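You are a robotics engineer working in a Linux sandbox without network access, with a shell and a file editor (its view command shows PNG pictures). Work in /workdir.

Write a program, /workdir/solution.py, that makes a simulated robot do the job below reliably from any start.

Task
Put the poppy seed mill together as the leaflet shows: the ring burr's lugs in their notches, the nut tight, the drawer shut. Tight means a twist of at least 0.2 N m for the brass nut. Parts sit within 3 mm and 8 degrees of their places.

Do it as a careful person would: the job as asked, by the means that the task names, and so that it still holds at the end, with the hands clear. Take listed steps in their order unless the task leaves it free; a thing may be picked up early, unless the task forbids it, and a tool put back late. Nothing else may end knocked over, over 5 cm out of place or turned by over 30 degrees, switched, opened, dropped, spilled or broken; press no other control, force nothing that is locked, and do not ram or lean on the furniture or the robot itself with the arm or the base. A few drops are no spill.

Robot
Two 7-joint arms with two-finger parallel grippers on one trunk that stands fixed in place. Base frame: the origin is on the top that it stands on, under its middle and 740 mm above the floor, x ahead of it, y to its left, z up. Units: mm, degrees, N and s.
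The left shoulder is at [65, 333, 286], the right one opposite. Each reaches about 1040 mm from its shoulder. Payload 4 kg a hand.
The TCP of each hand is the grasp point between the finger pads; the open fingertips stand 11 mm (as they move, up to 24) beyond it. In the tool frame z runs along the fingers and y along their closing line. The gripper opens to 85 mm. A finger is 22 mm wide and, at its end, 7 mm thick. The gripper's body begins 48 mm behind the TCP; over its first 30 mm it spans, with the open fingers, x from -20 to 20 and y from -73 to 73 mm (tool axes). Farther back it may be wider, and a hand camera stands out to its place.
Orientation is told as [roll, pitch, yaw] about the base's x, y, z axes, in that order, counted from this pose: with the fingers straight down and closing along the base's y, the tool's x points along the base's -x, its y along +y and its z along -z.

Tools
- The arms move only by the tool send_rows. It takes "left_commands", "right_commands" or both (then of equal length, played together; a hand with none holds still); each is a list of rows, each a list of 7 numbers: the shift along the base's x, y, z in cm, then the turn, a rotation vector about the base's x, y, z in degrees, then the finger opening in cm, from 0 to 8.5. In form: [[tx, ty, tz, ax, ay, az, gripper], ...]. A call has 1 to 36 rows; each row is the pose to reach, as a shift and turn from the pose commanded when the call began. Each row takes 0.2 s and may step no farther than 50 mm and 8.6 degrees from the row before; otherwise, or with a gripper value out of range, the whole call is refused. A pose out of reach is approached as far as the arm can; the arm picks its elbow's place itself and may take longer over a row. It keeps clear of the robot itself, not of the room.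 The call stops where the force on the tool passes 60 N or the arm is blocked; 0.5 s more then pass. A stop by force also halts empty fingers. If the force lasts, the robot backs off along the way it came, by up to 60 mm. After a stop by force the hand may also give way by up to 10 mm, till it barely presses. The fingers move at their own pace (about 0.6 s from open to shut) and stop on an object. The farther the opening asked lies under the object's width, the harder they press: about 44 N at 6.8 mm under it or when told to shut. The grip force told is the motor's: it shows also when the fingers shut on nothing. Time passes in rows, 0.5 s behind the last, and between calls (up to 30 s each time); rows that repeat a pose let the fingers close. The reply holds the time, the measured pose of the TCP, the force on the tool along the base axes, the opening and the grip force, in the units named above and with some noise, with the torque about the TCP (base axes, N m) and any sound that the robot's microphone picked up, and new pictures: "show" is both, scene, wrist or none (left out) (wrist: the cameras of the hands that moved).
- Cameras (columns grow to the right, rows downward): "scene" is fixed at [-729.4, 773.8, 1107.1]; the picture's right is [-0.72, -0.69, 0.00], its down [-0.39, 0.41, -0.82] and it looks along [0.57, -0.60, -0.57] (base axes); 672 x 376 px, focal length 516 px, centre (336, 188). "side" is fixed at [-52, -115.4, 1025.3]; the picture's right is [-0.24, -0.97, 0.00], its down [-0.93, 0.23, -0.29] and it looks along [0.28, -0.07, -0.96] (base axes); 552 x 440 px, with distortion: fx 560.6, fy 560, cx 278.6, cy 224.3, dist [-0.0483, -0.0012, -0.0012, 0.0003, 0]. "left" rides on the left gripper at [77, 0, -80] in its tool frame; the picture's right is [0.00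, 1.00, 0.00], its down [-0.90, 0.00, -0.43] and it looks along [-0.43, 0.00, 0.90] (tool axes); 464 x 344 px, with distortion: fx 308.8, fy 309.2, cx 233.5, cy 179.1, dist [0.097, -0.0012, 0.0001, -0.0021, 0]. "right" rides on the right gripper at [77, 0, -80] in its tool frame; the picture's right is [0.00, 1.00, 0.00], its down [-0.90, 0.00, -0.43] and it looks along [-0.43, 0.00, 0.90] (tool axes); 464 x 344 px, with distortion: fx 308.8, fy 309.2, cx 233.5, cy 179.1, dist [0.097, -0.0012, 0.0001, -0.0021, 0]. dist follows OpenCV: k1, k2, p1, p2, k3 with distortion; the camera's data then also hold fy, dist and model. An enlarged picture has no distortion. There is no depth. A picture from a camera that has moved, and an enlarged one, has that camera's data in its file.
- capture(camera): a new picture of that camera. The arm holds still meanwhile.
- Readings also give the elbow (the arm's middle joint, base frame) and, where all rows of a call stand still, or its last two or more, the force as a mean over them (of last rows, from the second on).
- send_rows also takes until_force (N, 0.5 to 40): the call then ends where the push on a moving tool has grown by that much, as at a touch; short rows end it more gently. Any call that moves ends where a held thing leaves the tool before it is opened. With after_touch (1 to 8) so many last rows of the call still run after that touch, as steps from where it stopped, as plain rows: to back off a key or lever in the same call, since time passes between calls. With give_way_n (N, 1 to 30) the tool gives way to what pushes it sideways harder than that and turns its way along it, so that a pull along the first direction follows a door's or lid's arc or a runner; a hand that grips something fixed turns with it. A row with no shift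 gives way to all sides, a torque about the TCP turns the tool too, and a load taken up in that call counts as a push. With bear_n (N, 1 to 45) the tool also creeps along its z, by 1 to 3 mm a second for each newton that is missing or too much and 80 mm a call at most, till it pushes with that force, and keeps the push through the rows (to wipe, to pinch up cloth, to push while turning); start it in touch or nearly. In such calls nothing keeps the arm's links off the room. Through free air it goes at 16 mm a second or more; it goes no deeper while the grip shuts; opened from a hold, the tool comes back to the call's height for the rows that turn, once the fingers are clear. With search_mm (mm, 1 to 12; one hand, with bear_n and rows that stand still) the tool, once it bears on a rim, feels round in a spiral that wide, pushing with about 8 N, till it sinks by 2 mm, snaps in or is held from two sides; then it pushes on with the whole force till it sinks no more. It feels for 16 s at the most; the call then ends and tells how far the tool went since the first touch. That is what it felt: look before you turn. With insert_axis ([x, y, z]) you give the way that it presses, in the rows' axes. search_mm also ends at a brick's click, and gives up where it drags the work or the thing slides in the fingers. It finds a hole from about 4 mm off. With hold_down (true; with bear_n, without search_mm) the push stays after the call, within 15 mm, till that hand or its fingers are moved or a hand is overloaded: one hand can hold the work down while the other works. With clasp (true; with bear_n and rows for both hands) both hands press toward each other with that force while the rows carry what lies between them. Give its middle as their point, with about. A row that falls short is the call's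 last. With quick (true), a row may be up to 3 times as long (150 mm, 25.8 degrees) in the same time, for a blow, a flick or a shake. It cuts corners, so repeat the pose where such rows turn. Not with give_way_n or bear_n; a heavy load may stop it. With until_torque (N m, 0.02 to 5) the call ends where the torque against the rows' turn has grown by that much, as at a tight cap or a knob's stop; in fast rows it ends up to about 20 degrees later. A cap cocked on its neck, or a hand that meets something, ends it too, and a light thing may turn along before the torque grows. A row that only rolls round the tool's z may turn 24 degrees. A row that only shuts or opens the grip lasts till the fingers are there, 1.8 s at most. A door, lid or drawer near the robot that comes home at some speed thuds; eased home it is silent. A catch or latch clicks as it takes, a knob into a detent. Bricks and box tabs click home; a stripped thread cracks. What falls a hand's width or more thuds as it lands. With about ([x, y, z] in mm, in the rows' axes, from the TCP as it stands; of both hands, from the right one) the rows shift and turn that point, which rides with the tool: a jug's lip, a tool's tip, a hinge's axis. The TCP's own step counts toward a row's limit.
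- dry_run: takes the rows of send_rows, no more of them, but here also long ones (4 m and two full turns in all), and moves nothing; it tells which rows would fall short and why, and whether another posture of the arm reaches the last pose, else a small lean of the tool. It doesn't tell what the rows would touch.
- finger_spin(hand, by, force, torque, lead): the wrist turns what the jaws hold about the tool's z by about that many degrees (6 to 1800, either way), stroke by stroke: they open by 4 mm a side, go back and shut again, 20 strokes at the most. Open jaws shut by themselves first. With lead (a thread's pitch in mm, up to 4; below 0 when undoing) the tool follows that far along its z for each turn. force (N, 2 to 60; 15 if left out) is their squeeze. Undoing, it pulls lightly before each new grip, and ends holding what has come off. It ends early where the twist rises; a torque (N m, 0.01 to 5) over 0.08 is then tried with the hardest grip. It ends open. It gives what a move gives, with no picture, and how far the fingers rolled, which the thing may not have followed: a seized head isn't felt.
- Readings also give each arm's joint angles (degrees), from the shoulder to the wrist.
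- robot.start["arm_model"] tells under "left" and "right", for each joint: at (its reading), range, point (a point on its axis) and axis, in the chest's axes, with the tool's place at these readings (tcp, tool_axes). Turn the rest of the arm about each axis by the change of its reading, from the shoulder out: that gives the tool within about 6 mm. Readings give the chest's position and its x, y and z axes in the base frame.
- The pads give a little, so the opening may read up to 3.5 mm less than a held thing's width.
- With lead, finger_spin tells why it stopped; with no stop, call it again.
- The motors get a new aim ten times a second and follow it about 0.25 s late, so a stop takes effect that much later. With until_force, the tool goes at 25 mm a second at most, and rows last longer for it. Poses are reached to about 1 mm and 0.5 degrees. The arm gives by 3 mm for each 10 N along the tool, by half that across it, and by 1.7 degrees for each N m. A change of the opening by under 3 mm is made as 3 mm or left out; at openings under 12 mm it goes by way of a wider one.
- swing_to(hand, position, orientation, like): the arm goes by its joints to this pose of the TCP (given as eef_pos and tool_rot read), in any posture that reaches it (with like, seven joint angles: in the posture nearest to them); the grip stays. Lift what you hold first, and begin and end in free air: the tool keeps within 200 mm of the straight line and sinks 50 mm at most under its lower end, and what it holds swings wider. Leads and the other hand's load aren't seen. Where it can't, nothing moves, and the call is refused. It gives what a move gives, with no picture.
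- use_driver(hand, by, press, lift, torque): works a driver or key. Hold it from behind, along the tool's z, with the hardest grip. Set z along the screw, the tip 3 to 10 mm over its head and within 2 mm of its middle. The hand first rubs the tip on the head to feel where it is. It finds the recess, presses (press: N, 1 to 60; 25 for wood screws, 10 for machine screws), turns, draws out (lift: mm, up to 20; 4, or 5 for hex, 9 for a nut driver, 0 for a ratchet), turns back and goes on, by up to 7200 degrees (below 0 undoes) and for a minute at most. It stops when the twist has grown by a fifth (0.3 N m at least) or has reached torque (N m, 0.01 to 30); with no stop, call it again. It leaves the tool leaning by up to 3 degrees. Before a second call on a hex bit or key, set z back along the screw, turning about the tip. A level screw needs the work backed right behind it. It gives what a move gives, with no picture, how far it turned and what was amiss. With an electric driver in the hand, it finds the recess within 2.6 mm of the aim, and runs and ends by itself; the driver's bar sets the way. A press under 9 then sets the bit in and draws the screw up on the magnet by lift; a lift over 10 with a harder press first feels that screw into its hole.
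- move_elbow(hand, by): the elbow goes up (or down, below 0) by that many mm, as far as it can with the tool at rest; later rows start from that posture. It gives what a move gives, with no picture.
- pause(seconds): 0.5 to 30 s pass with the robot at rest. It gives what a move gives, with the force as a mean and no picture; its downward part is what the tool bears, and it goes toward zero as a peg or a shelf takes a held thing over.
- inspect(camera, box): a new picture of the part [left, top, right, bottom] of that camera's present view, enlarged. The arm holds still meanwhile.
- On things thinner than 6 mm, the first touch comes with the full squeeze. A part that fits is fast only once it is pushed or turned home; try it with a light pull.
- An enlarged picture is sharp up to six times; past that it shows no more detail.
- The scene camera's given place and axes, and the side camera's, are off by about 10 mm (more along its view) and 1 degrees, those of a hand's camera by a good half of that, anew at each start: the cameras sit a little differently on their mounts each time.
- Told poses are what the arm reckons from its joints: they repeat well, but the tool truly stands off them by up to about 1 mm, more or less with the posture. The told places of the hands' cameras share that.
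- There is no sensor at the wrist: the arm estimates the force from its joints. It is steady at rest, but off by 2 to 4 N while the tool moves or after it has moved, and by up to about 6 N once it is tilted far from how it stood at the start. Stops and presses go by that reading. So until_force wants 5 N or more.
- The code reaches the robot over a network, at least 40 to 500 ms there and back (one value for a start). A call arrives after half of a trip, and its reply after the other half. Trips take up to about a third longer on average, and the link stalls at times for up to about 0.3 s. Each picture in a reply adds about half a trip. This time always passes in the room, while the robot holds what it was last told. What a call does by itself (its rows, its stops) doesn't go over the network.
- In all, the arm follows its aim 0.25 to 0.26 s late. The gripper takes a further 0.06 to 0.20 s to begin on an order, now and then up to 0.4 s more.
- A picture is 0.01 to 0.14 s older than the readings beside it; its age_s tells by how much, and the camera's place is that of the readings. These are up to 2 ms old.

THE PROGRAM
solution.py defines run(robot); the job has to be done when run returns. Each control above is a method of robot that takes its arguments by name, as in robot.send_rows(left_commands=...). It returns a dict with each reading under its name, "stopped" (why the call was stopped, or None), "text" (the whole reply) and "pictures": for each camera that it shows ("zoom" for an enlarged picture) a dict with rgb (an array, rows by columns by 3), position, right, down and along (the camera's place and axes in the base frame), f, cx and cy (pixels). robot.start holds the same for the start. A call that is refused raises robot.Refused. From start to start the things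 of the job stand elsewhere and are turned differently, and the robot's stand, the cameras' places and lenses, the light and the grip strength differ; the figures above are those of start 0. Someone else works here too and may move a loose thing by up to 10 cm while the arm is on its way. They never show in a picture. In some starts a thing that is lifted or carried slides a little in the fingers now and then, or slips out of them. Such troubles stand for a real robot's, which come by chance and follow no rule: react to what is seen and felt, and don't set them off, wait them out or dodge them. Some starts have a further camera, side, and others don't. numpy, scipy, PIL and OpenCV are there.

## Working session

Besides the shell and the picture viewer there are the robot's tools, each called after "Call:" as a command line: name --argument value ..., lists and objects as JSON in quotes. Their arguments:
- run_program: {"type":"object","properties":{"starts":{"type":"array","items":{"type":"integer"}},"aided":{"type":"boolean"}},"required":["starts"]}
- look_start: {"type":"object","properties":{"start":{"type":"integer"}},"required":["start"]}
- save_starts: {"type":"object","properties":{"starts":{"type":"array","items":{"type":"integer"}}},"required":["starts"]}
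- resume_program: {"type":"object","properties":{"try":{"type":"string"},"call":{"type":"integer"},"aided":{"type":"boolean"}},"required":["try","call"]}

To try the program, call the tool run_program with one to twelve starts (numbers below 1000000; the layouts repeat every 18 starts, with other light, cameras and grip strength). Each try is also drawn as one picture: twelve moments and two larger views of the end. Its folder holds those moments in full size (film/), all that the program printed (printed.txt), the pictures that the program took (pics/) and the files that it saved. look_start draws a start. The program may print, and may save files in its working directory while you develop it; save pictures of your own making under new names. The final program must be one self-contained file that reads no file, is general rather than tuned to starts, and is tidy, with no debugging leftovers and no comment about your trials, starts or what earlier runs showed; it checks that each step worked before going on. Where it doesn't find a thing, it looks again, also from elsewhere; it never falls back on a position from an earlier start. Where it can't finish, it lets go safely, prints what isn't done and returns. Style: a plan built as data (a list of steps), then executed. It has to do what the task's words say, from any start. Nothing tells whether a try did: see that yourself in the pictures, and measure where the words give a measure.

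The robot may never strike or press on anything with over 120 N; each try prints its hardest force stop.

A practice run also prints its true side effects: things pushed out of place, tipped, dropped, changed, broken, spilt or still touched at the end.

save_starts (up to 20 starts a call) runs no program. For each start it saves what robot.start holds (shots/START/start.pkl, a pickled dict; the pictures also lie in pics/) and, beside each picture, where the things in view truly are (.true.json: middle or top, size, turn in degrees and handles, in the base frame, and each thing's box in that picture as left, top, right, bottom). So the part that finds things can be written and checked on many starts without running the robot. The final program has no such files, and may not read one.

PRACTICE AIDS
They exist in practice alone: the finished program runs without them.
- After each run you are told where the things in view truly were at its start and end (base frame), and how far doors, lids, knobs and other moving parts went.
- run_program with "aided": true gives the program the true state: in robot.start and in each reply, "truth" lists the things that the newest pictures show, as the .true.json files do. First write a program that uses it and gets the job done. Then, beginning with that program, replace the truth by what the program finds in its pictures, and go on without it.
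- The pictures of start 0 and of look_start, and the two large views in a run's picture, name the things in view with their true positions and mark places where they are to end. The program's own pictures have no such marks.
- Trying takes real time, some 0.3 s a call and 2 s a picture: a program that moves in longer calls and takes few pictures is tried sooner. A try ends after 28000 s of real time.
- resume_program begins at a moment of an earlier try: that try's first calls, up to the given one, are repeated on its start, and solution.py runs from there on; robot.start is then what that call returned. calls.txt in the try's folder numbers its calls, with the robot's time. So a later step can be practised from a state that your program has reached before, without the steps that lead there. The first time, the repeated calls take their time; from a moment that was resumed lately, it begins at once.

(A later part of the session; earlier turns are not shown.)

```bash
cd /workdir && cat src/c_vision.py
```

```text
# ------------------------------------------------------------------------------------ vision

def sample(image, pixels):
    """Bilinear samples of an image at pixels (..., 2)."""
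    flat = pixels.reshape(len(pixels), -1, 2).astype(np.float32)
    values = cv2.remap(image, flat, None, cv2.INTER_LINEAR, borderMode=cv2.BORDER_REPLICATE)
    return values.reshape(*pixels.shape[:-1], -1)


def edge_field(tones):
    """Edge directions as doubled angles, of length 1 on a clear edge and near 0 in the grain."""
    dx, dy = cv2.Scharr(tones, -1, 1, 0) / 32, cv2.Scharr(tones, -1, 0, 1) / 32
    xx, yy, xy = (dx * dx).sum(2), (dy * dy).sum(2), (dx * dy).sum(2)
    energy = xx + yy
    grain = 5 * np.median(energy[energy > 0]) + 2e-5 if energy.any() else 1.0
    return np.dstack([xx - yy, 2 * xy]) / (energy + grain)[..., None]


def doubled(normals):
    return np.stack([normals[..., 0] ** 2 - normals[..., 1] ** 2,
                     2 * normals[..., 0] * normals[..., 1]], -1)


@dataclass
class Camera:
    """A hand camera: where it is told to sit on the tool, and how far it truly sits off that."""
    on_tool: np.ndarray
    error: np.ndarray = field(default_factory=lambda: np.zeros(6))
    calibrated: bool = False


def picture_pose(picture):
    axes = np.array([picture["right"], picture["down"], picture["along"]]).T
    return frame(picture["position"], Rotation.from_matrix(axes).as_matrix())


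def stitched(tiles):
    """One picture made of overlapping enlargements from one place, evened out in exposure."""
    focal = tiles[0]["f"]
    spans = [(np.array([[0, 0], t["rgb"].shape[1::-1]]) - [t["cx"], t["cy"]]) * focal / t["f"]
             for t in tiles]
    low, high = np.min(spans, (0, 1)), np.max(spans, (0, 1))
    size = tuple(np.floor(high - low).astype(int))
    whole, filled = np.zeros((*size[::-1], 3), np.float32), np.zeros(size[::-1], bool)
    for tile, span in zip(tiles, spans):
        scale = focal / tile["f"]
        warp = np.c_[scale * np.eye(2), span[0] - low + (scale - 1) / 2]
        piece = cv2.warpAffine(tile["rgb"].astype(np.float32), warp, size,
                               borderMode=cv2.BORDER_REPLICATE)
        covers = cv2.warpAffine(np.ones(tile["rgb"].shape[:2], np.float32), warp, size) > 0.99
        shared = covers & filled
        if shared.any():
            piece *= np.median((whole[shared] + 1) / (piece[shared] + 1), axis=0)
        whole[~filled] = piece[~filled]
        filled |= covers
    return {**tiles[0], "rgb": whole, "f": focal, "cx": -low[0], "cy": -low[1]}


class View:
    """An undistorted picture from a hand camera; `fingers` are the bodies that block it."""

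    def __init__(self, picture, camera, fingers=()):
        self.rgb = np.asarray(picture["rgb"], np.float32)
        self.focal, self.centre = picture["f"], np.array([picture["cx"], picture["cy"]]) - 0.5
        self.told, self.camera, self.fingers = picture_pose(picture), camera, list(fingers)

    @property
    def pose(self):
        return self.told @ nudge(self.camera.error)

    @cached_property
    def logs(self):
        return np.log(cv2.GaussianBlur(self.rgb, (0, 0), 0.8) + 12)

    @cached_property
    def tones(self):
        """Brightness and three channels of colour, all free of the exposure."""
        light = self.logs.mean(2, keepdims=True)
        return np.dstack([light, 1.5 * (self.logs - light)])

    @cached_property
    def hues(self):
        """Redness, yellowness and brightness, with the colour cast of the greys taken out."""
        hues = np.dstack([-np.diff(self.logs, axis=2), self.tones[..., 0]])
        pale = hues[::4, ::4].reshape(-1, 3)
        pale = pale[(np.abs(pale[:, :2]).max(1) < 0.16) & (pale[:, 2] >= np.median(pale[:, 2]))]
        if len(pale) > 200:
            hues[..., :2] -= np.median(pale[:, :2], axis=0)
        return hues

    @cached_property
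    def field(self):
        return edge_field(self.tones)

    def project(self, points, pose=None):
        pose = self.pose if pose is None else pose
        local = (points - pose[:3, 3]) @ pose[:3, :3]
        return local[..., :2] / np.maximum(local[..., 2:], 1) * self.focal + self.centre

    def scale(self, point):
        """Pixels per mm at a point."""
        return self.focal / np.linalg.norm(point - self.pose[:3, 3])

    def frames(self, pixels):
        return ((pixels > 2) & (pixels < np.array(self.rgb.shape[1::-1]) - 3)).all(-1)

    def sees(self, points, bodies=()):
        """Which points lie in the picture, hidden neither by the bodies nor by the fingers."""
        rays = self.pose[:3, 3] - points
        near = points[:, None] + unit(rays)[:, None] * np.geomspace(0.8, 110, 50)[:, None]
        far = self.pose[:3, 3] - unit(rays)[:, None] * np.arange(70, 150, 4.0)[:, None]
        beyond = np.arange(70, 150, 4.0) > np.linalg.norm(rays, axis=1)[:, None]
        return (self.frames(self.project(points)) & (distance_to(bodies, near).min(1) > -0.5)
                & ((distance_to(self.fingers, far) > 1.0) | beyond).all(1))

    def from_above(self, image, z, corner, size, step):
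        """The image laid on the level z; pixel (i, j) lies at x, y = corner + step * (i, j)."""
        pose = self.pose
        lens = np.array([[self.focal, 0, self.centre[0]], [0, self.focal, self.centre[1]], [0, 0, 1]])
        plane = np.c_[[step, 0, 0], [0, step, 0], np.r_[corner, z] - pose[:3, 3]]
        warp = lens @ pose[:3, :3].T @ plane
        flags = cv2.INTER_LINEAR | cv2.WARP_INVERSE_MAP
        covered = cv2.warpPerspective(np.ones(image.shape[:2], np.uint8), warp, size,
                                      flags=cv2.WARP_INVERSE_MAP)
        return cv2.warpPerspective(image, warp, size, flags=flags, borderMode=cv2.BORDER_REPLICATE), covered

    def footprint(self, z):
        """The lowest and highest x, y that the picture shows on the level z."""
        pose, (height, width) = self.pose, self.rgb.shape[:2]
        corners = (np.array([[0, 0], [width, 0], [0, height], [width, height]]) - self.centre) / self.focal
        rays = unit(np.c_[corners, np.ones(4)] @ pose[:3, :3].T)
        points = pose[:2, 3] + rays[:, :2] * (pose[2, 3] - z) / np.maximum(-rays[:, 2:], 0.35)
        return points.min(0), points.max(0)


def visible_edges(view, shape, pose, others=()):
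    edges = shape.outline(carry(invert(pose), view.pose[None, :3, 3])[0])
    return edges[view.sees(carry(pose, edges[:, :3]), [(pose, shape.solids), *others])]


def edges_in_picture(view, edges, pose):
    """Pixels and unit normals of edge samples, for one pose or for many."""
    pixels = view.project(carry(pose, edges[:, :3]))
    along = view.project(carry(pose, edges[:, :3] + 0.1 * edges[:, 3:])) - pixels
    return pixels, unit(along[..., ::-1] * [1, -1])


def agreement(view, edges, poses, slack=0.3):
    """How well the picture shows the edges at each pose: 1 for all of them, 0 by chance."""
    if len(edges) < 12:
        return np.zeros(len(poses))
    pixels, normals = edges_in_picture(view, edges, poses)
    reach = max(0.5, slack * view.scale(poses[0, :3, 3]))
    found = [(sample(view.field, pixels + side * reach * normals) * doubled(normals)).sum(-1)
             for side in (-1, 0, 1)]
    return np.max(found, 0).mean(1)


def match_edges(view, edges, pose, reach):
    """Look for each edge sample within reach (mm); gives the samples, pixels and normals found."""
    pixels, normals = edges_in_picture(view, edges, pose)
    span = max(2, round(reach * view.scale(pose[:3, 3])))
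    across = np.arange(-span - 1, span + 1.1, 0.5)
    strip = (pixels[:, None, None] + normals[:, None, None] * across[:, None, None]
             + (normals[:, ::-1] * [1, -1])[:, None, None] * np.arange(-2, 3)[:, None])
    profile = sample(view.tones, strip).mean(2)
    slope = np.linalg.norm(profile[:, 2:] - profile[:, :-2], axis=2)
    before, peak, after, across = slope[:, :-2], slope[:, 1:-1], slope[:, 2:], across[2:-2]
    merit = ((peak > before) & (peak >= after)) * np.sqrt(peak) * np.exp(-0.8 * (across / span) ** 2)
    rows, best = np.arange(len(edges)), merit.argmax(1)
    before, peak, after = before[rows, best], peak[rows, best], after[rows, best]
    offset = across[best] + 0.25 * np.clip((before - after) / np.minimum(before - 2 * peak + after, -1e-6), -2, 2)
    good = (peak > 0.02) & (merit[rows, best] > 0)
    return edges[good, :3], (pixels + offset[:, None] * normals)[good], normals[good]


def misfit(view, matches, pose, eye=None):
    """Distances in mm from the matched samples to their edges in the picture."""
    points, pixels, normals = matches
    return ((view.project(carry(pose, points), eye) - pixels) * normals).sum(1) / view.scale(pose[:3, 3])


def solve(residuals, start, spread, tolerance):
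    """Robust least squares; each unknown is expected within its spread of zero (0 fixes it)."""
    values, spread = np.array(start, float), np.asarray(spread, float)
    free = np.flatnonzero(spread)
    prior = (0.5 / spread[free]) ** 2
    for _ in range(3):
        errors = residuals(values)
        slopes = np.array([residuals(values + 1e-3 * step) - errors
                           for step in np.eye(len(values))[free]]) / 1e-3
        weighted = slopes / (1 + (errors / tolerance) ** 2)
        values[free] -= np.linalg.solve(weighted @ slopes.T + np.diag(prior),
                                        weighted @ errors + prior * values[free])
    return values


def refine(view, shape, pose, spread, reaches=(2.5, 1.5, 0.8, 0.5), about=None, others=(), start=None):
    """Fit a pose to the picture's edges by a nudge in the frame `about`; gives it and its score."""
    about = pose if about is None else about
    rest, values = invert(about) @ pose, np.zeros(6) if start is None else start

    def nudged(vector):
        return about @ nudge(vector) @ rest

    for index, reach in enumerate(reaches):
        if index % 2 == 0:
            edges = visible_edges(view, shape, nudged(values), others)
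        if len(edges) < 12:
            return pose, 0.0
        matches = match_edges(view, edges, nudged(values), reach)
        values = solve(lambda v: misfit(view, matches, nudged(v)), values, spread, reach / 4)
    return nudged(values), agreement(view, edges, nudged(values)[None])[0]


def has_colour(colour, red, yellow, light):
    """Test hues; light is the brightness relative to the table round about."""
    grey = (np.abs(red) < 0.13) & (yellow > -0.26) & (yellow < 0.15)
    return {"green": (red < -0.1) & (yellow > -0.08),
            "wood": (red > 0.09) & (yellow > 0.08) & (yellow < 2.2 * red + 0.1),
            "brass": (yellow > 0.22) & (red > -0.05) & (yellow > 1.5 * red),
            "steel": grey, "white": grey & (light > 0.03), "table": grey & (light > -0.33),
            "dim": grey & (light < -0.12), "dark": light < -0.45}[colour]


def colour_match(view, shape, pose, others=()):
    """The least share of a colour patch that shows its colour."""
    around = view.project(carry(pose, circle(shape.size + 9, 0, 32, *shape.middle[:2])[:, :3]))
    table = np.percentile(sample(view.hues, around)[:, 2], 60)
    shares = []
    for colour, patch in shape.colours:
        points = carry(pose, patch[:, :3])
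        points = points[view.sees(points + 0.3 * UP, [(pose, shape.solids), *others])]
        if len(points) >= 3:
            red, yellow, light = sample(view.hues, view.project(points)).T
            shares.append(has_colour(colour, red, yellow, light - table).mean())
    return min(shares, default=0.0)


def face_candidates(view, shape, z, count):
    """Scores and upright poses on the level z at which the shape's face best matches the picture."""
    level, step = z + np.median(shape.face[:, 2]), np.clip(shape.size / 40, 0.6, 1.2)
    low, high = view.footprint(level)
    half = int((np.abs(shape.face[:, :2] - shape.middle[:2]).max() * 1.45) / step) + 2
    size = tuple(((high - low) / step).astype(int) + 1)
    blur = max(0.3, 0.5 * step * view.scale(np.r_[(low + high) / 2, level]))
    tones, covered = view.from_above(cv2.GaussianBlur(view.tones, (0, 0), blur), level, low, size, step)
    directions = cv2.GaussianBlur(edge_field(tones * covered[..., None]), (0, 0), 0.8)
    directions *= cv2.erode(covered, np.ones((5, 5)))[..., None]
    directions = cv2.copyMakeBorder(directions, *[half] * 4, cv2.BORDER_CONSTANT)

    def template(yaw):
        rotation, image = turn("z", yaw)[:2, :2], np.zeros((2 * half + 1, 2 * half + 1, 2), np.float32)
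        spots = np.round((shape.face[:, :2] - shape.middle[:2]) @ rotation.T / step).astype(int) + half
        np.add.at(image, (spots[:, 1], spots[:, 0]), -doubled(shape.face[:, 3:5] @ rotation.T))
        return image / len(spots)

    poses = []
    for yaws in np.arange(0, 360, 4).reshape(3, -1) if shape.face_period else [[0]]:
        scores = np.array([cv2.matchTemplate(directions, template(yaw), cv2.TM_CCORR) for yaw in yaws])
        best = scores.max(0)
        for _ in range(count):
            _, score, _, (i, j) = cv2.minMaxLoc(best)
            if score < 0.2:
                break
            cv2.circle(best, (i, j), int(0.5 * shape.size / step), -1, -1)
            poses.append((score, shift(*(low + step * np.array([i, j])), z)
                          @ turn("z", yaws[scores[:, j, i].argmax()]) @ shift(-shape.middle[0])))
    return poses


def best_heading(view, shape, pose, others=()):
    """The pose turned so that the details off its face match best."""
    poses = np.array([pose @ turn("z", yaw) for yaw in np.arange(0, shape.period, 1.5)])
    pixels, normals = edges_in_picture(view, shape.edges, poses)
    found = (sample(view.field, pixels) * doubled(normals)).sum(-1)
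    for first in range(0, len(poses), 6):
        some = poses[min(first + 3, len(poses) - 1)]
        found[first:first + 6] *= view.sees(carry(some, shape.edges[:, :3]), [(some, shape.solids), *others])
    return poses[found.sum(1).argmax()]


def detect(view, shape, others=(), count=6):
    """Where the shape stands on the table: (pose, score), or None if the view does not show it."""
    spread = [20, 20, 0.1 if view.camera.calibrated else 15, 0, 0, 10 if shape.period else 0]
    face, found = replace(shape, edges=shape.edges[:0], flanks=[]), []
    levels = [0] if view.camera.calibrated else range(-30, 31, 6)
    candidates = [item for z in levels for item in face_candidates(view, shape, z, count)
                  if colour_match(view, shape, item[1], others) > 0.3]
    for _, pose in sorted(candidates, key=lambda item: -item[0])[:count]:
        pose, _ = refine(view, face, pose, [*spread[:5], 10 if shape.face_period else 0], others=others)
        if shape.period and not shape.face_period:
            pose = best_heading(view, shape, pose, others)
        pose, score = refine(view, shape, pose, spread, (1.8, 1.2, 0.8, 0.5), others=others)
        shown = view.sees(carry(pose, shape.face[:, :3]), others).mean()
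        colour = colour_match(view, shape, pose, others)
        if score > 0.45 and colour > 0.55 and shown > 0.4:
            found.append((pose, score * colour * (0.5 + 0.5 * shown)))
    return max(found, key=lambda item: item[1], default=None)


def leaflet_foot(views, mill):
    """The pose of the nearest long straight edge behind the mill: the foot of the leaflet's easel."""
    edge = lines([(0, -150, 2), (0, 150, 2)], 60)
    for distance in np.arange(68, 140, 1.0):
        poses = np.array([mill @ shift(distance) @ turn("z", yaw) for yaw in np.arange(-8, 8.1, 0.5)])
        for view in views:
            shown = edge[view.sees(carry(mill @ shift(distance), edge[:, :3]), [(mill, MILL.solids)])]
            scores = agreement(view, shown, poses)
            if len(shown) > 30 and scores.max() > 0.65:
                return poses[scores.argmax()]
    return mill @ shift(80)


def calibrate(sightings, mill, doubt):
    """Find a camera's mounting error and the mill's pose from (view, pose seen in it) pairs."""
    camera, mill = sightings[0][0].camera, moved(mill, -mill[2, 3] * UP)
    values, spread = np.r_[camera.error, np.zeros(6)], [6, 6, 12, 0.7, 0.7, 0.7, doubt, doubt, 0, 0, 0, 5]

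    def residuals(vector):
        return np.concatenate([misfit(view, found, mill @ nudge(vector[6:]), view.told @ nudge(vector[:6]))
                               for (view, _), found in zip(sightings, matches)])

    for reach in (2.0, 1.5, 1.0, 0.6):
        matches = [match_edges(view, visible_edges(view, MILL, pose), pose, min(reach, 1.2))
                   for view, pose in sightings]
        values = solve(residuals, values, spread, 2 * reach if reach == 2 else reach / 4)
        camera.error = values[:6]
        sightings = [(view, mill @ nudge(values[6:])) for view, _ in sightings]
    return sightings[0][1], np.median(np.abs(residuals(values)))
```

```bash
cd /workdir && cat src/d_arm.py src/e_world.py
```

```text
# -------------------------------------------------------------------------------------- arms

WIDE_OPEN = 85.0


def fingertips(opening):
    """How far the fingertips stand beyond the TCP; they swing on 57 mm links."""
    return 24.2 - 57.15 + np.sqrt(57.15 ** 2 - (opening / 2 - 6) ** 2)


def finger_solids(opening):
    tip, gap = fingertips(opening), opening / 2
    return [solid for side in (-1, 1) for solid in (
        box((-11.5, 11.5), (side * gap, side * (gap + 9)), (tip - 16, tip + 0.5)),
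        box((-13, 13), (side * gap, side * (gap + 15)), (tip - 38, tip - 16)),
        box((-20, 20), (side * gap, side * (gap + 28)), (tip - 70, tip - 38)))]


class Chain:
    """An arm's kinematics, with its elbow kept up in the plane of shoulder and wrist."""
    FREE = [0, 1, 3, 4, 5, 6]

    def __init__(self, model, chest):
        self.rest, self.limits = np.array(model["at"]), np.array(model["range"])
        self.axes, self.points = unit(np.array(model["axis"])), np.array(model["point"]) + chest
        self.tool = frame(np.array(model["tcp"]) + chest, np.array(model["tool_axes"]).T)

    def forward(self, joints):
        """The tool's poses, and each joint's point and axis, for joint angles (n, 7)."""
        links, points, axes = np.tile(np.eye(4), (len(joints), 1, 1)), [], []
        for angle, point, axis in zip(np.radians(joints - self.rest).T, self.points, self.axes):
            points.append(links[:, :3, :3] @ point + links[:, :3, 3])
            axes.append(links[:, :3, :3] @ axis)
            links[:, :3, :3] = links[:, :3, :3] @ Rotation.from_rotvec(angle[:, None] * axis).as_matrix()
            links[:, :3, 3] = points[-1] - links[:, :3, :3] @ point
        return links @ self.tool, np.stack(points, 1), np.stack(axes, 1)

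    def inverse(self, poses):
        """Joint angles for tool poses, and how far within their limits (below 0: out of reach)."""
        wrist = poses[:, :3, 3] - 310 * poses[:, :3, 2] - self.points[0]
        joints = np.tile([0, 25, 0, 90, 0, 65, 0.0], (len(poses), 1))
        joints[:, 0] = self.axes[0, 2] * np.degrees(np.arctan2(wrist[:, 1], wrist[:, 0]))
        twist = (invert(self.forward(joints)[0]) @ poses).transpose(1, 2, 0)
        joints[:, 6] = heading(twist) * np.sign(self.axes[6] @ self.tool[:3, 2])
        for _ in range(14):
            tools, points, axes = self.forward(joints)
            turns = Rotation.from_matrix(poses[:, :3, :3] @ tools[:, :3, :3].transpose(0, 2, 1))
            error = np.hstack([(poses - tools)[:, :3, 3] / 300, turns.as_rotvec()])
            slopes = np.dstack([np.cross(axes, tools[:, None, :3, 3] - points) / 300, axes])[:, self.FREE]
            step = np.linalg.solve(slopes @ slopes.transpose(0, 2, 1) + 1e-3 * np.eye(6),
                                   slopes @ error[..., None])[..., 0]
            joints[:, self.FREE] += np.degrees(step / np.maximum(1, 2 * np.abs(step).max(1, keepdims=True)))
            joints[:, 3] = joints[:, 3].clip(5, 170)
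        joints = (joints + 180) % 360 - 180
        margin = np.minimum(joints - self.limits[:, 0], self.limits[:, 1] - joints).min(1)
        return joints, np.where(np.linalg.norm(error, axis=1) < 3e-3, margin, -99)


class Arm:
    """One arm with its gripper and camera."""

    def __init__(self, robot, side):
        self.robot, self.side = robot, side
        self.chain = Chain(robot.start["arm_model"][side], np.array(robot.start["chest position"]))
        self.read(robot.start)
        self.opening, self.lens = min(self.width, WIDE_OPEN), robot.start["pictures"][side]
        self.camera = Camera(invert(self.pose) @ picture_pose(self.lens))

    def read(self, reply):
        rotation = Rotation.from_euler("xyz", reply[f"{self.side}_tool_rot"], degrees=True)
        self.pose = frame(reply[f"{self.side}_eef_pos"], rotation.as_matrix()) @ FINGERS_DOWN
        self.joints = np.array(reply[f"{self.side}_joint angles"])
        self.force = np.array(reply[f"{self.side}_contact_force"])
        self.width = reply[f"{self.side}_grip_width"]
        return reply

    def swing(self, joints):
        """Go to joint angles in free air, in legs short enough to need no detour."""
        poses = self.chain.forward(np.linspace(self.joints, joints, 13))[0]
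        path = poses[:, :3, 3]
        chord = np.linspace(path[0], path[-1], 13)
        if np.linalg.norm(path - chord, axis=1).max() > 130 or path[:, 2].min() < chord[:, 2].min() - 30:
            self.swing((self.joints + joints) / 2)
            return self.swing(joints)
        angles = Rotation.from_matrix((poses[-1] @ FINGERS_DOWN)[:3, :3]).as_euler("xyz", degrees=True)
        reply = self.read(self.robot.swing_to(hand=self.side, position=path[-1].tolist(),
                                              orientation=angles.tolist(), like=joints.tolist()))
        if reply["stopped"]:
            raise Setback(f"the {self.side} arm was stopped: {reply['stopped']}")

    def send(self, steps, **options):
        """Run rows given as shifts in mm and turns; gives why they were stopped, if they were."""
        rows = [[*(step[:3] / 10).tolist(), *step[3:].tolist(), self.opening / 10]
                for step in np.asarray(steps, float)]
        return self.read(self.robot.send_rows(**{f"{self.side}_commands": rows}, **options))["stopped"]

    def move(self, offset, spin=(0, 0, 0), pace=25.0, **options):
        """Shift and turn the tool in a straight line, by at most `pace` mm a row."""
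        count = int(max(min(np.linalg.norm(offset) / pace, 34), np.linalg.norm(spin) / 6)) + 1
        return self.send(np.outer(np.arange(1, count + 1) / count, np.r_[offset, spin]), **options)

    def go(self, pose, pace=25.0, **options):
        spin = Rotation.from_matrix(pose[:3, :3] @ self.pose[:3, :3].T).as_rotvec(degrees=True)
        return self.move((pose - self.pose)[:3, 3], spin, pace, **options)

    def settle(self, pose):
        """Go to a pose in free air, and take up what the arm falls short of it."""
        for _ in range(3):
            if self.go(pose):
                raise Setback(f"the {self.side} arm met something")
            if np.abs(pose - self.pose)[:3, 3].max() < 0.25:
                return

    def grip(self, opening):
        self.opening = float(np.clip(opening, 0, WIDE_OPEN))
        self.send(np.zeros((2, 6)))

    def view(self, picture):
        return View(picture, self.camera, [(self.pose, finger_solids(self.width))])

    def enlarge(self, corners):
        return self.robot.inspect(camera=self.side, box=[float(c) for c in corners])["pictures"]["zoom"]

    def look(self, point, radius):
        """An enlarged view of what lies within a radius of a point."""
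        eye = self.pose @ self.camera.on_tool @ nudge(self.camera.error)
        x, y, z = carry(invert(eye), point[None])[0]
        size = np.array(self.lens["rgb"].shape[1::-1])
        half = size * np.clip(self.lens["f"] * radius / z / size[1], 1 / 12, 1 / 2)
        middle = np.array([self.lens["cx"], self.lens["cy"]]) + self.lens["f"] * np.array([x, y]) / z
        middle = np.clip(middle, half, size - half)
        return self.view(self.enlarge([*(middle - half), *(middle + half)]))

    def look_round(self):
        """The camera's whole view at twice its resolution."""
        size = np.array(self.lens["rgb"].shape[1::-1])
        tile = size // 2 + 6
        corners = [(size - tile) * [i, j] for j in (0, 1) for i in (0, 1)]
        return self.view(stitched([self.enlarge([*corner, *(corner + tile)]) for corner in corners]))

    def eye_on(self, point, distance, slant, spin=0.0, bearing=None):
        """The tool pose at which the camera looks at a point from a distance.

        The hand slants back from the bearing (its shoulder's to the point, if left out). With no
        spin about its own axis its camera is outermost, and looks straight down at a slant of 25.
        """
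        if bearing is None:
            bearing = np.degrees(np.arctan2(*(point - self.chain.points[0])[1::-1]))
        pose = turn("z", bearing) @ turn("y", -slant) @ turn("z", 180 + spin) @ FINGERS_DOWN
        return moved(pose, point - carry(pose @ self.camera.on_tool, distance * UP[None])[0])


# ------------------------------------------------------------------------------- obstacles

def hand_spheres(opening):
    """The hand as spheres (x, y, z, radius) in the tool frame; the first PAD_SPHERES are its pads."""
    tip, gap = fingertips(opening), opening / 2
    pads = [(x, gap + 3.5, tip - 3.5, 3.5) for x in (-8.5, -3, 3, 8.5)]
    pads += [(x, gap + r, tip - back, r) for back, r in ((11, 5), (21, 6), (31, 7)) for x in (r - 12, 12 - r)]
    links = [(x, y, z, r) for x in (-7, 7) for y, z, r in (
        (gap + 16, tip - 50, 13), (gap / 2 + 33, tip / 2 - 62, 13), (min(gap + 35, 58), -76, 15))]
    links += [(0, 24, -68, 20), (0, 24, -92, 20), (78, 12, -94, 21), (55, 28, -149, 24)]
    middle = [(0, 0, -67, 20), (0, 0, -120, 39), (0, 0, -160, 42), (0, 0, -210, 47), (0, 0, -260, 47),
              (-44, 0, -98, 21), (48, 0, -105, 16), (55, 0, -149, 24)]
    flip = [1, -1, 1, 1]
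    return np.vstack([pads, np.multiply(pads, flip), links, np.multiply(links, flip), middle])


PAD_SPHERES = 20
TRANSIT = 240.0
PARKING = {"left": (300, 570, 400), "right": (230, -625, 400)}
TRUNK = [(shift(), [rod(50, 0, 45), rod(30, 0, 105), box((-110, 75), (-27, 27), (88, 105))]),
         (shift(-6, 0, 105) @ turn("y", -13), [rod(24, 0, 420)]),
         (shift(60, 330), [rod(52, 0, 700)]), (shift(60, -330), [rod(52, 0, 700)])]
LEAFLET_NEAREST, LEAFLET_FARTHEST = 80.0, 125.0


def leaflet(foot):
    """The leaflet's easel in the mill's frame, if its foot were that far behind the shaft."""
    slope = unit(np.array([-0.82, 0, 0.57]))
    return [Solid([slope, UP, (-1, 0, 0), (0, 1, 0), (0, -1, 0)], [slope[0] * foot, 270, -foot, 260, 260])]


def clearance(bodies, poses, spheres):
    """The least gap between spheres that ride on each pose and the bodies."""
    return (distance_to(bodies, carry(poses, spheres[:, :3])) - spheres[:, 3]).min(-1)


def raised(poses):
    """The poses lifted to the transit height, where they lie below it."""
    return moved(poses, np.maximum(TRANSIT - poses[..., 2, 3:], 0) * UP)


@dataclass
class Bench:
    """What is known to stand on the table. Fitted parts are kept in the mill's frame."""
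    mill: np.ndarray = None
    loose: dict = field(default_factory=dict)
    fitted: dict = field(default_factory=dict)
    work_area: np.ndarray = None    # the hull of where the job's things stood: a, b, c of its sides

    def with_loose(self, shape, pose):
        return replace(self, loose={**self.loose, shape: pose})

    def mark_work_area(self):
        rims = [carry(pose, circle(0.8 * shape.size, 0, 12, *shape.middle[:2])[:, :3])
                for shape, pose in {MILL: self.mill, **self.loose}.items()]
        self.work_area = ConvexHull(np.vstack(rims)[:, :2]).equations

    def beyond_work_area(self, points):
        """How far points lie outside the work area, where other things may stand."""
        return (points[..., :2] @ self.work_area[:, :2].T + self.work_area[:, 2]).max(-1)

    def things(self, but=None):
        placed = {} if self.mill is None else {MILL: self.mill}
        placed |= self.loose | {shape: self.mill @ seat for shape, seat in self.fitted.items()}
        return [(pose, shape.solids) for shape, pose in placed.items() if shape is not but]

    def obstacles(self, arm, but=None, foot=LEAFLET_FARTHEST):
        parked = [(shift(x, y, z), [rod(110, -30, 500)]) for side, (x, y, z) in PARKING.items()
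                  if side != arm.side]
        behind = [] if self.mill is None else [(self.mill, leaflet(foot))]
        return self.things(but) + TRUNK + parked + behind
```

```bash
cd /workdir && cat src/f_planner.py src/g_job.py src/h_plan.py
```

```text
# ---------------------------------------------------------------------------- choosing a grasp

HOVER = 75.0
TILTS = (0, 12, -12, 25, -25)


@dataclass(eq=False)
class Grip:
    tool: np.ndarray                # the tool's pose in the part's frame
    width: float
    cost: float

    @property
    def opening(self):
        return min(self.width + 12, WIDE_OPEN)


def pinches(width, low, yaws=(0,), x=0.0, tilts=TILTS, cost=0.0):
    """Grips from above, across a part, with the fingertips `low` over its underside."""
    return [Grip(shift(x) @ turn("z", yaw)
                 @ shift(-np.clip(tilt / 4, -5, 5), 0, low + 11 * abs(np.sin(np.radians(tilt))))
                 @ turn("y", tilt) @ FINGERS_DOWN @ shift(z=-fingertips(width)), width, cost + abs(tilt) / 15)
            for yaw in yaws for tilt in tilts]


def wall_pinches():
    """Grips on the funnel's sloping wall."""
    return [Grip(shift(45.75, 0, 40) @ turn("y", 29) @ turn("z", yaw) @ turn("y", tilt) @ FINGERS_DOWN
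                 @ shift(z=20 - abs(tilt) / 6 - fingertips(4)), 4.0, abs(tilt) / 15)
            for yaw in (90, 270) for tilt in (0, 20, -20)]


@dataclass(eq=False)
class Part:
    """A part and how it goes into the mill; distances count back from its seat along `way`."""
    shape: Shape
    seat: np.ndarray                # its pose in the mill's frame
    grips: list
    entry: float                    # where it is still clear of the mill
    release: float                  # where the fingers let go of it
    way: np.ndarray = field(default_factory=lambda: -UP)
    upright_hand: bool = False

    @property
    def spins(self):
        """The turns about its z that leave it alike."""
        return np.array([turn("z", yaw) for yaw in np.arange(0, 360, self.shape.period or 15)])


@dataclass(eq=False)
class Transfer:
    """A way to take a part to a goal."""
    cost: float
    arm: Arm
    grip: Grip
    spin: np.ndarray
    goal: np.ndarray


def path_costs(bench, arm, shape, paths, opening):
    """How ill each path of tool poses (n, k, 4, 4) suits the arm; infinite if it cannot be taken."""
    spheres = hand_spheres(opening)
    gap = clearance(bench.obstacles(arm, shape), paths, spheres).min(1)
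    leaflet_gap = clearance([(bench.mill, leaflet(LEAFLET_NEAREST))], paths, spheres).min(1)
    points = carry(paths, spheres[:, :3])
    astray = np.minimum(bench.beyond_work_area(points) + spheres[:, 3], 100 + spheres[:, 3] - points[..., 2])
    margin = np.full(len(paths), -1.0)
    clear = np.flatnonzero(gap > 1.5)
    if len(clear):
        ends = paths[clear][:, [0, -2, -1]]
        margin[clear] = arm.chain.inverse(ends.reshape(-1, 4, 4))[1].reshape(-1, 3).min(1)
    cost = (np.maximum(14 - gap, 0) ** 2 / 30 + np.maximum(25 - margin, 0) ** 2 / 100
            + np.maximum(5 - leaflet_gap, 0) / 10 + np.maximum(astray.max((1, 2)) - 25, 0) / 10)
    return np.where(margin > 4, cost, np.inf)


def pick_paths(tools):
    """In along the fingers from the hover, and straight up with the part."""
    hover = tools @ shift(z=-HOVER)
    return np.stack([tools, *[tools @ shift(z=-back) for back in (20, 45)], raised(hover),
                     *[moved(tools, up * UP) for up in (30, 60, 100)], hover, raised(tools)], 1)


def place_paths(tools, way, near, far):
    """In along the way from `far` to `near`, and out along the fingers and up."""
    line = [moved(tools, -way * back) for back in np.linspace(near, far, 6)]
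    out = line[0] @ shift(z=-35)
    return np.stack([*line[:-1], out, moved(out, 40 * UP), raised(out), line[-1], raised(line[-1])], 1)


def best_transfer(bench, arms, part, goals, way, near, far, grips, shunned=()):
    """The cheapest way for one of the arms to take the part to one of the goal poses."""
    pose, spins, best = bench.loose[part.shape], part.spins, None
    for arm in arms:
        for width in {grip.width for grip in grips}:
            alike = [grip for grip in grips if grip.width == width]
            tools = np.array([grip.tool for grip in alike])[:, None]
            picks, places = (pose @ spins @ tools).reshape(-1, 4, 4), (goals @ tools).reshape(-1, 4, 4)
            taking = path_costs(bench, arm, part.shape, pick_paths(picks), alike[0].opening)
            for failed in shunned:
                taking += 3 * np.exp(-(np.linalg.norm((picks - failed)[:, :3, :3], axis=(1, 2)) / 0.7) ** 2)
            leaving = path_costs(bench, arm, part.shape, place_paths(places, way, near, far), width + 8)
            for grip, take, leave in zip(alike, taking.reshape(len(alike), -1), leaving.reshape(len(alike), -1)):
                cost = grip.cost + take.min() + leave.min() + (0 if arm is arms[0] else 0.5)
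                if cost < (best.cost if best else np.inf):
                    best = Transfer(cost, arm, grip, spins[take.argmin()], goals[leave.argmin()])
    return best


def plan_fitting(bench, arms, part, shunned=()):
    grips = [grip for grip in part.grips if not part.upright_hand or lean(grip.tool) > 179]
    return best_transfer(bench, arms, part, bench.mill @ part.seat @ part.spins, part.way,
                         part.release, part.entry, grips, shunned)


def free_spots(bench, arms, shape):
    """Places between the things on the table, the roomiest and handiest first."""
    grid = np.stack(np.meshgrid(np.arange(100, 600, 15.0), np.arange(-700, 700, 15.0), [20.0]), -1)
    grid = grid.reshape(-1, 3)
    grid = grid[bench.beyond_work_area(grid) < -shape.size]
    room = distance_to(bench.obstacles(arms[0], shape, LEAFLET_NEAREST), grid) - shape.size
    reach = np.array([np.linalg.norm(grid[:, :2] - arm.chain.points[0][:2], axis=1) for arm in arms])
    merit = np.minimum(room, 70) - np.maximum(np.abs(reach - 450) - 150, 0).sum(0) / 3
    spots = []
    for index in np.argsort(-merit):
        if room[index] > 15 and all(np.linalg.norm(grid[index] - spot) > 70 for spot in spots):
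            spots.append(grid[index])
    return [shift(x, y) for x, y, _ in spots[:4]]


def plan_setting_down(bench, arms, part, shunned=()):
    """A way to move the part to where it can be grasped well for fitting."""
    shape, best = part.shape, None
    yaws = np.arange(0, shape.period, 45) if shape.period else [0]
    for spot in free_spots(bench, arms, shape):
        for yaw in yaws:
            goal = spot @ turn("z", yaw) @ shift(-shape.middle[0])
            first = best_transfer(bench, arms, part, goal @ part.spins, -UP, 0, 45, part.grips, shunned)
            second = first and plan_fitting(bench.with_loose(shape, goal), arms, part)
            if second and first.cost + second.cost < (best.cost if best else np.inf):
                best = replace(first, cost=first.cost + second.cost)
        if best:
            return best
    return None


# ------------------------------------------------------------------------ looking and travelling

PARTS = [DRAWER, FUNNEL, RING, CRANK, CONE, NUT, WASHER]
STATIONS = [("left", 300, 0), ("right", 300, -380), ("right", 330, -130), ("left", 190, -110),
            ("right", 450, -330), ("left", 450, -60), ("right", 300, -560), ("left", 300, 150)]


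class Job:
    """The two arms at the bench; one works while the other is parked."""

    def __init__(self, robot):
        self.robot, self.bench = robot, Bench()
        self.arms = {side: Arm(robot, side) for side in ("left", "right")}
        self.arm, self.mill_for, self.overviews = None, {}, []

    def use(self, arm):
        for other in self.arms.values():
            if other is not arm and self.arm in (other, None):
                self.arm = other
                self.travel(shift(*PARKING[other.side]) @ turn("z", 180) @ FINGERS_DOWN)
        self.arm, self.bench.mill = arm, self.mill_for.get(arm.side, self.bench.mill)

    def travel(self, goal, load=np.zeros((0, 4))):
        """Go to a pose in free air, over the top of everything; the load is given as spheres."""
        arm = self.arm
        if arm.pose[2, 3] < TRANSIT - 10:
            arm.go(raised(arm.pose))
        (end,), (margin,) = arm.chain.inverse(raised(goal)[None])
        if margin < 0:
            raise Setback(f"the {arm.side} arm cannot reach that far")
        middle = (arm.joints + end) / 2
        spheres = np.vstack([hand_spheres(arm.width), load])
        bodies = self.bench.obstacles(arm, foot=LEAFLET_NEAREST) + [(shift(), [rod(2000, -10, 130)])]

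        def room(via):
            path = np.vstack([np.linspace(arm.joints, via, 16), np.linspace(via, end, 16)])
            return min(clearance(bodies, arm.chain.forward(path[2:-2])[0], spheres).min(), 20)

        vias = [middle + [0, -back, 0, bend, 0, back - bend, 0]
                for back, bend in ((0, 0), (10, 0), (0, -15), (20, 0), (10, -20), (30, 10), (25, -20))]
        via = max(vias, key=room)
        if via is not vias[0]:
            arm.swing(via)
        arm.swing(end)
        if goal[2, 3] < TRANSIT - 1:
            arm.go(goal)

    def overview(self, side, x, y):
        """Look straight down on a wide stretch of the table."""
        self.use(self.arms[side])
        self.travel(self.arm.eye_on(np.array([x, y, 0.0]), 520, 25, bearing=0))
        return self.arm.look_round()

    def find_mill(self):
        for station in STATIONS:
            self.overviews.append(self.overview(*station))
            found = [detect(view, MILL) for view in self.overviews] if len(self.overviews) > 1 else []
            if any(found):
                self.bench.mill = facing_robot(max(filter(None, found), key=lambda item: item[1])[0])
                return
        raise Setback("the mill is not in sight")

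    def look_from(self, poses, point, radius):
        """A view of a point from the first of the poses that the arm can take, or None."""
        arm, poses = self.arm, np.array(poses)
        gaps = clearance(self.bench.obstacles(arm, foot=LEAFLET_NEAREST), poses, hand_spheres(arm.width))
        margins = np.minimum(arm.chain.inverse(poses)[1], arm.chain.inverse(raised(poses))[1])
        usable = (gaps > 20) & (margins > 10) & ((poses @ arm.camera.on_tool)[:, 2, 2] < -0.55)
        if not usable.any():
            return None
        self.travel(poses[usable.argmax()])
        return arm.look(point, radius)

    def calibrate(self, side):
        """Look at the bare mill from all round, to learn where the camera and the mill truly are."""
        self.use(self.arms[side])
        arm, mill, sightings = self.arm, self.bench.mill, []
        target = carry(mill, np.array([MILL.middle]))[0]
        for spin, distance in ((-145, 230), (-75, 290), (0, 230), (75, 290), (145, 230)):
            view = self.look_from([arm.eye_on(target, distance, slant, share * spin)
                                   for share in (1, 0.7, 0.5) for slant in (18, 5, 30, 42, -10)], target, 105)
            found = view and detect(view, MILL)
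            if found:
                sightings.append((view, facing_robot(found[0])))
        if len(sightings) >= 4:
            mill, misfit = calibrate(sightings, mill, 1.0 if self.mill_for else 10.0)
            print(side, len(sightings), pv(mill), arm.camera.error, round(misfit, 3))
            arm.camera.calibrated = misfit < 0.3
            if arm.camera.calibrated:
                self.mill_for[side] = self.bench.mill = mill


def facing_robot(mill):
    return mill if mill[0, 0] > 0 else mill @ turn("z", 180)


# -------------------------------------------------------------------------------------- the plan

def on_shaft(shape, z, yaw, grips, release, **options):
    return Part(shape, shift(z=z) @ turn("z", yaw), grips, SHAFT_TIP + 6 - z, release, **options)


WASHER_PART = on_shaft(WASHER, DECK, 0, pinches(23, 1.5), 29)
CONE_PART = on_shaft(CONE, DECK + 8, 0, pinches(38, 1.5, tilts=TILTS), 22)
RING_PART = on_shaft(RING, DECK, 90, pinches(57, 25.5, range(0, 180, 15)), 6)
FUNNEL_PART = on_shaft(FUNNEL, DECK + 24, 0, wall_pinches(), 1)
CRANK_PART = on_shaft(CRANK, SHOULDER, -90, pinches(22, 2, (0, 180)) + pinches(22, 2, (-30, 30, 150, 210), cost=1.5), 0)
NUT_PART = on_shaft(NUT, SHOULDER + 12, 0, pinches(26, 3), 6, upright_hand=True)
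DRAWER_PART = Part(DRAWER, shift(OPENING_X, 0, SILL + 2.5), pinches(59, 17, (0, 180), 14) + pinches(72, 17, (0, 180), -4, cost=1),
                   DRAWER_LENGTH + 4, 34, np.array([1.0, 0, 0]))
ORDER = [WASHER_PART, CONE_PART, RING_PART, FUNNEL_PART, CRANK_PART, NUT_PART, DRAWER_PART]
```

```bash
cd /workdir && cat dev_util.py m4.py && cat m10.py && cat offline.py && cat ev.py
```

```text
# ---- dev helpers
import pickle, json
np.set_printoptions(precision=2, suppress=True, linewidth=200)
def overlay(view, items, name, others=()):
    im = cv2.resize(np.clip(view.rgb, 0, 255).astype(np.uint8)[:, :, ::-1], None, fx=2, fy=2, interpolation=cv2.INTER_CUBIC) if view.rgb.shape[1] < 600 else np.clip(view.rgb, 0, 255).astype(np.uint8)[:, :, ::-1].copy()
    k = 2 if view.rgb.shape[1] < 600 else 1
    for shape, pose in items:
        e = visible_edges(view, shape, pose, others)
        for u, v in view.project(carry(pose, e[:, :3])):
            cv2.circle(im, (int((u + .5) * k * 16 - 8), int((v + .5) * k * 16 - 8)), 20, (0, 0, 255), -1, cv2.LINE_AA, 4)
    cv2.imwrite(name + '.jpg', im, [cv2.IMWRITE_JPEG_QUALITY, 90])
def keep(view, name):
    pickle.dump(dict(rgb=np.clip(view.rgb, 0, 255).astype(np.uint8), focal=view.focal, centre=view.centre, told=view.told, error=view.camera.error.copy(), cal=view.camera.calibrated, tool=view.fingers[0][0], width=2 * abs(view.fingers[0][1][3].offsets[4])), open(name + '.pkl', 'wb'))
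def load(name):
    d = pickle.load(open(name, 'rb')); v = View.__new__(View)
    v.rgb = d['rgb'].astype(np.float32); v.focal = d['focal']; v.centre = d['centre']; v.told = d['told']; v.camera = Camera(None, d['error'], d['cal']); v.fingers = [(d['tool'], finger_solids(d['width']))]
    return v
def pv(p):
    return np.r_[p[:3, 3], Rotation.from_matrix(p[:3, :3]).as_euler('xyz', degrees=True)].round(2).tolist()
class Spy:
    """wraps robot: remembers last reply, logs stops and sounds"""
    def __init__(s, robot, first=None):
        s._r = robot; s.start = dict(robot.start); s.Refused = robot.Refused; s.last = robot.start; s.n = 0; s.truth = {}
        if first and 'left' not in s.start.get('pictures', {}):
            s.start = pickle.load(open(first, 'rb'))
        s._t(robot.start)
    def _t(s, rep):
        t = rep.get('truth')
        if t:
            for x in (t['things'] if isinstance(t, dict) else t): s.truth[x['name']] = x
    def __getattr__(s, name):
        def call(**kw):
            rep = getattr(s._r, name)(**kw); s.n += 1; s._t(rep)
            if 'time_s' in rep:
                s.last = rep
                ex = [l for l in rep['text'].split('\n') if not l.split(':')[0].startswith(('left_', 'right_', 'chest', 'time', 'truth')) and 'joints allow' not in l]
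                if ex: print('    #%d' % s.n, name, ' | '.join(ex)[:400])
            return rep
        return call
    def st(s, h, tag=''):
        r = s.last
        print(tag, '#%d' % s.n, r['time_s'], r[h + '_eef_pos'], r[h + '_tool_rot'], 'F', r[h + '_contact_force'], 'T', r[h + '_wrist_torque'], 'w', r[h + '_grip_width'], r[h + '_finger_force'])
def tool_at(p, yaw, tilt=0): return moved(turn('z', yaw) @ turn('y', tilt) @ FINGERS_DOWN, p)
def resume(robot, s):
    now = robot.start
    robot = Spy(robot, f'/workdir/shots/{s}/start.pkl')
    L, R = Arm(robot, 'left'), Arm(robot, 'right')
    if 'left_eef_pos' not in now: now = robot.pause(seconds=.5)
    for a in (L, R): a.read(now); a.opening = 0 if now[a.side + '_finger_force'] > 5 else min(85, a.width)
    return robot, L, R
def pinch(x, low, width, tilt=0, yaw=0):
    return (shift(x) @ turn("z", yaw) @ shift(-np.clip(tilt / 4, -5, 5), 0, low + 11 * abs(np.sin(np.radians(tilt))))
            @ turn("y", tilt) @ FINGERS_DOWN @ shift(z=-fingertips(width)))
def wall(flip):
    return shift(45.75, 0, 40) @ turn('y', 29) @ turn('z', 90 + 180 * flip) @ FINGERS_DOWN @ shift(z=20 - fingertips(4))
def up(R, z=215): R.move(UP * (z - R.pose[2, 3]))
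def best(R, poses, path=(0, 80, 200)):
    m = np.min([R.chain.inverse(moved(poses, h * UP))[1] for h in path], 0); return int(np.minimum(m, 40).argmax()), m.max()
def pick(robot, R, sh, guess, tool, w, spins):
    for attempt in range(3):
        P = np.array([guess @ turn('z', a) @ tool for a in spins]); i, m = best(R, P); t = turn('z', spins[i]) @ tool
        R.grip(max(w + 12, 16)); hover = P[i] @ shift(z=-75); sw(R, moved(hover, UP * (215 - hover[2, 3]))); R.go(hover); R.send(np.zeros((1, 6)))
        v = R.look(carry(guess, np.array([sh.middle]))[0], sh.size + 20); p, s = detect(v, sh); overlay(v, [(sh, p)], sh.name[:9] + '0')
        if sh.period == 180 and abs(heading(invert(guess) @ p)) > 90: p = p @ turn('z', 180)
        if not sh.period: p = frame(p[:3, 3], guess[:3, :3])
        print('==', sh.name, pv(p), round(s, 2), spins[i], m); g = p @ t
        R.settle(g @ shift(z=-25)); R.go(g, until_force=8); held = invert(R.pose) @ p
        R.grip(0); robot.st('right', 'grip'); R.move(30 * UP, pace=8); up(R); robot.st('right', 'up')
        if R.width > w - 4 and R.width > 1: return held
        guess = p
def place(robot, R, sh, held, mill, seat, spins, w, stop, others):
    P = np.array([mill @ seat @ turn('z', a) @ invert(held) for a in spins]); i, m = best(R, P, (0, 100)); S = mill @ seat @ turn('z', spins[i])
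    top = SHAFT_TIP + 6 - S[2, 3]
    sw(R, moved(P[i], (top + 25) * UP)); R.settle(moved(P[i], top * UP))
    v = R.look(carry(R.pose @ held, np.array([sh.middle]))[0], sh.size + 8); keep(v, sh.name[:9] + '1')
    p, s = refine(v, sh, R.pose @ held, [3, 3, 1, 2, 2, 3 if sh.period else 0]); print('in hand', pv(invert(R.pose @ held) @ p), round(s, 2)); overlay(v, [(sh, p)], sh.name[:9] + '1')
    held = invert(R.pose) @ p
    v = R.look(mill[:3, 3] + 85 * UP, 75); keep(v, sh.name[:9] + '2')
    m, s = refine(v, MILL, mill, [2, 2, 1, 0, 0, 1], (1.2, .8, .5), others=[(p, sh.solids)] + others); print('mill', pv(invert(mill) @ m), round(s, 2)); overlay(v, [(MILL, m)], sh.name[:9] + '2', [(p, sh.solids)] + others)
    R.settle(moved(S @ invert(held), top * UP))
    r = R.move(UP * (stop - top), pace=3, until_force=7); robot.st('right', 'in'); print('   part', pv(invert(S) @ R.pose @ held))
    return held, S
def leave(robot, R, sh, w, mill):
    R.grip(max(w + 9, 16)); robot.st('right', 'open'); R.go(R.pose @ shift(z=-35)); up(R, 230)
    v = R.look(mill[:3, 3] + 95 * UP, 70); keep(v, sh.name[:9] + '3'); overlay(v, [], sh.name[:9] + '3'); print(robot.truth.get(sh.name))
def stand(T, sh):
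    t = T[sh.name]; return shift(*t['centre'][:2]) @ turn('z', t['yaw'] + (90 if sh is DRAWER else 0)) @ shift(-sh.middle[0])
ALL = list(range(0, 360, 15))
def sw(R, pose):
    q, m = R.chain.inverse(pose[None]); assert m[0] > 0, 'unreachable'; R.swing(q[0])
def spy_views(tag=''):
    import itertools
    n = itertools.count()
    for name in ('look', 'look_round'):
        def wrap(f, name=name):
            def g(self, *a, **k):
                v = f(self, *a, **k); keep(v, '%s%02d_%s_%s' % (tag, next(n), self.side, name)); return v
            return g
        setattr(Arm, name, wrap(getattr(Arm, name)))
def run(robot):
    robot = Spy(robot); spy_views()
    job = Job(robot); job.find_mill(); print('mill', pv(job.bench.mill))
    job.calibrate('right')
    job.arm.grip(0); print('force', robot.last['right_finger_force']); job.arm.grip(85)
    job.calibrate('left')
    job.arm.grip(0); print('force', robot.last['left_finger_force'])
import sys, glob, time
from dev import *
MILLS={0:(320,-145),3:(370,-195),4:(320,-145),6:(420,-345),11:(420,-445),13:(420,-245),14:(420,-195),17:(320,-145)}
class Fake:
    def __init__(s,st): s.start=st
def truth(s):
    th={}
    for f in glob.glob(f'/workdir/shots/{s}/pics/*.true.json'):
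        for t in json.load(open(f))['things']: th[t['name']]=t
    return th
def stand(T, sh):
    t = T[sh.name]; return shift(*t['centre'][:2]) @ turn('z', t['yaw'] + (90 if sh is DRAWER else 0)) @ shift(-sh.middle[0])
def setup(s):
    rb=Fake(pickle.load(open(f'/workdir/shots/{s}/start.pkl','rb'))); T=truth(s)
    arms=[Arm(rb,h) for h in ('right','left')]
    b=Bench(shift(*MILLS.get(s,(420,-145))), {p.shape:stand(T,p.shape) for p in ORDER}); b.mark_work_area()
    return b,arms,T
if __name__=='__main__':
  for s in map(int,sys.argv[2:]) if len(sys.argv)>2 else range(18):
    b,arms,T=setup(s); out=[]; t0=time.time()
    if sys.argv[1]=='r' or s in (6,11) and sys.argv[1]=='c': arms=arms[:1]
    for p in ORDER:
        t=plan_fitting(b,arms,p); d=lambda t: f'{t.arm.side[0]}{t.cost:.1f}/{180-lean(t.grip.tool):.0f}' if t else 'NONE'
        txt=d(t)
        if not t or t.cost>7: txt+=' stage '+d(plan_setting_down(b,arms,p))
        out.append(p.shape.name.split()[-1 if p.shape not in (CONE,RING) else 0][:4]+' '+txt)
        del b.loose[p.shape]; b.fitted[p.shape]=p.seat
    print(s,' | '.join(out),f'{time.time()-t0:.0f}s',flush=True)
from offline import *
import re
RUNS=sorted(glob.glob('/workdir/runs/020_start*')+glob.glob('/workdir/runs/022_start*'))
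def views(run):
    cams={h:Camera(None) for h in ('left','right')}; out=[]
    for f in sorted(glob.glob(run+'/[0-9][0-9]_*.pkl')):
        v=load(f); h=f.split('/')[-1].split('_')[1]; v.camera=cams[h]; v.side=h; v.name=f.split('/')[-1][:-4]; out.append(v)
    return out,cams
def layout(run): return int(run.split('start')[-1])%18
def mill_of(run): return shift(*MILLS.get(layout(run),(420,-145)))
def calibrated_views(run):
    cal={**pickle.load(open('/tmp/cal0.pkl','rb')),**pickle.load(open('/tmp/cal1.pkl','rb'))}
    V,cams=views(run)
    for h in cams: cams[h].error=cal[run,h]; cams[h].calibrated=True
    return V
```

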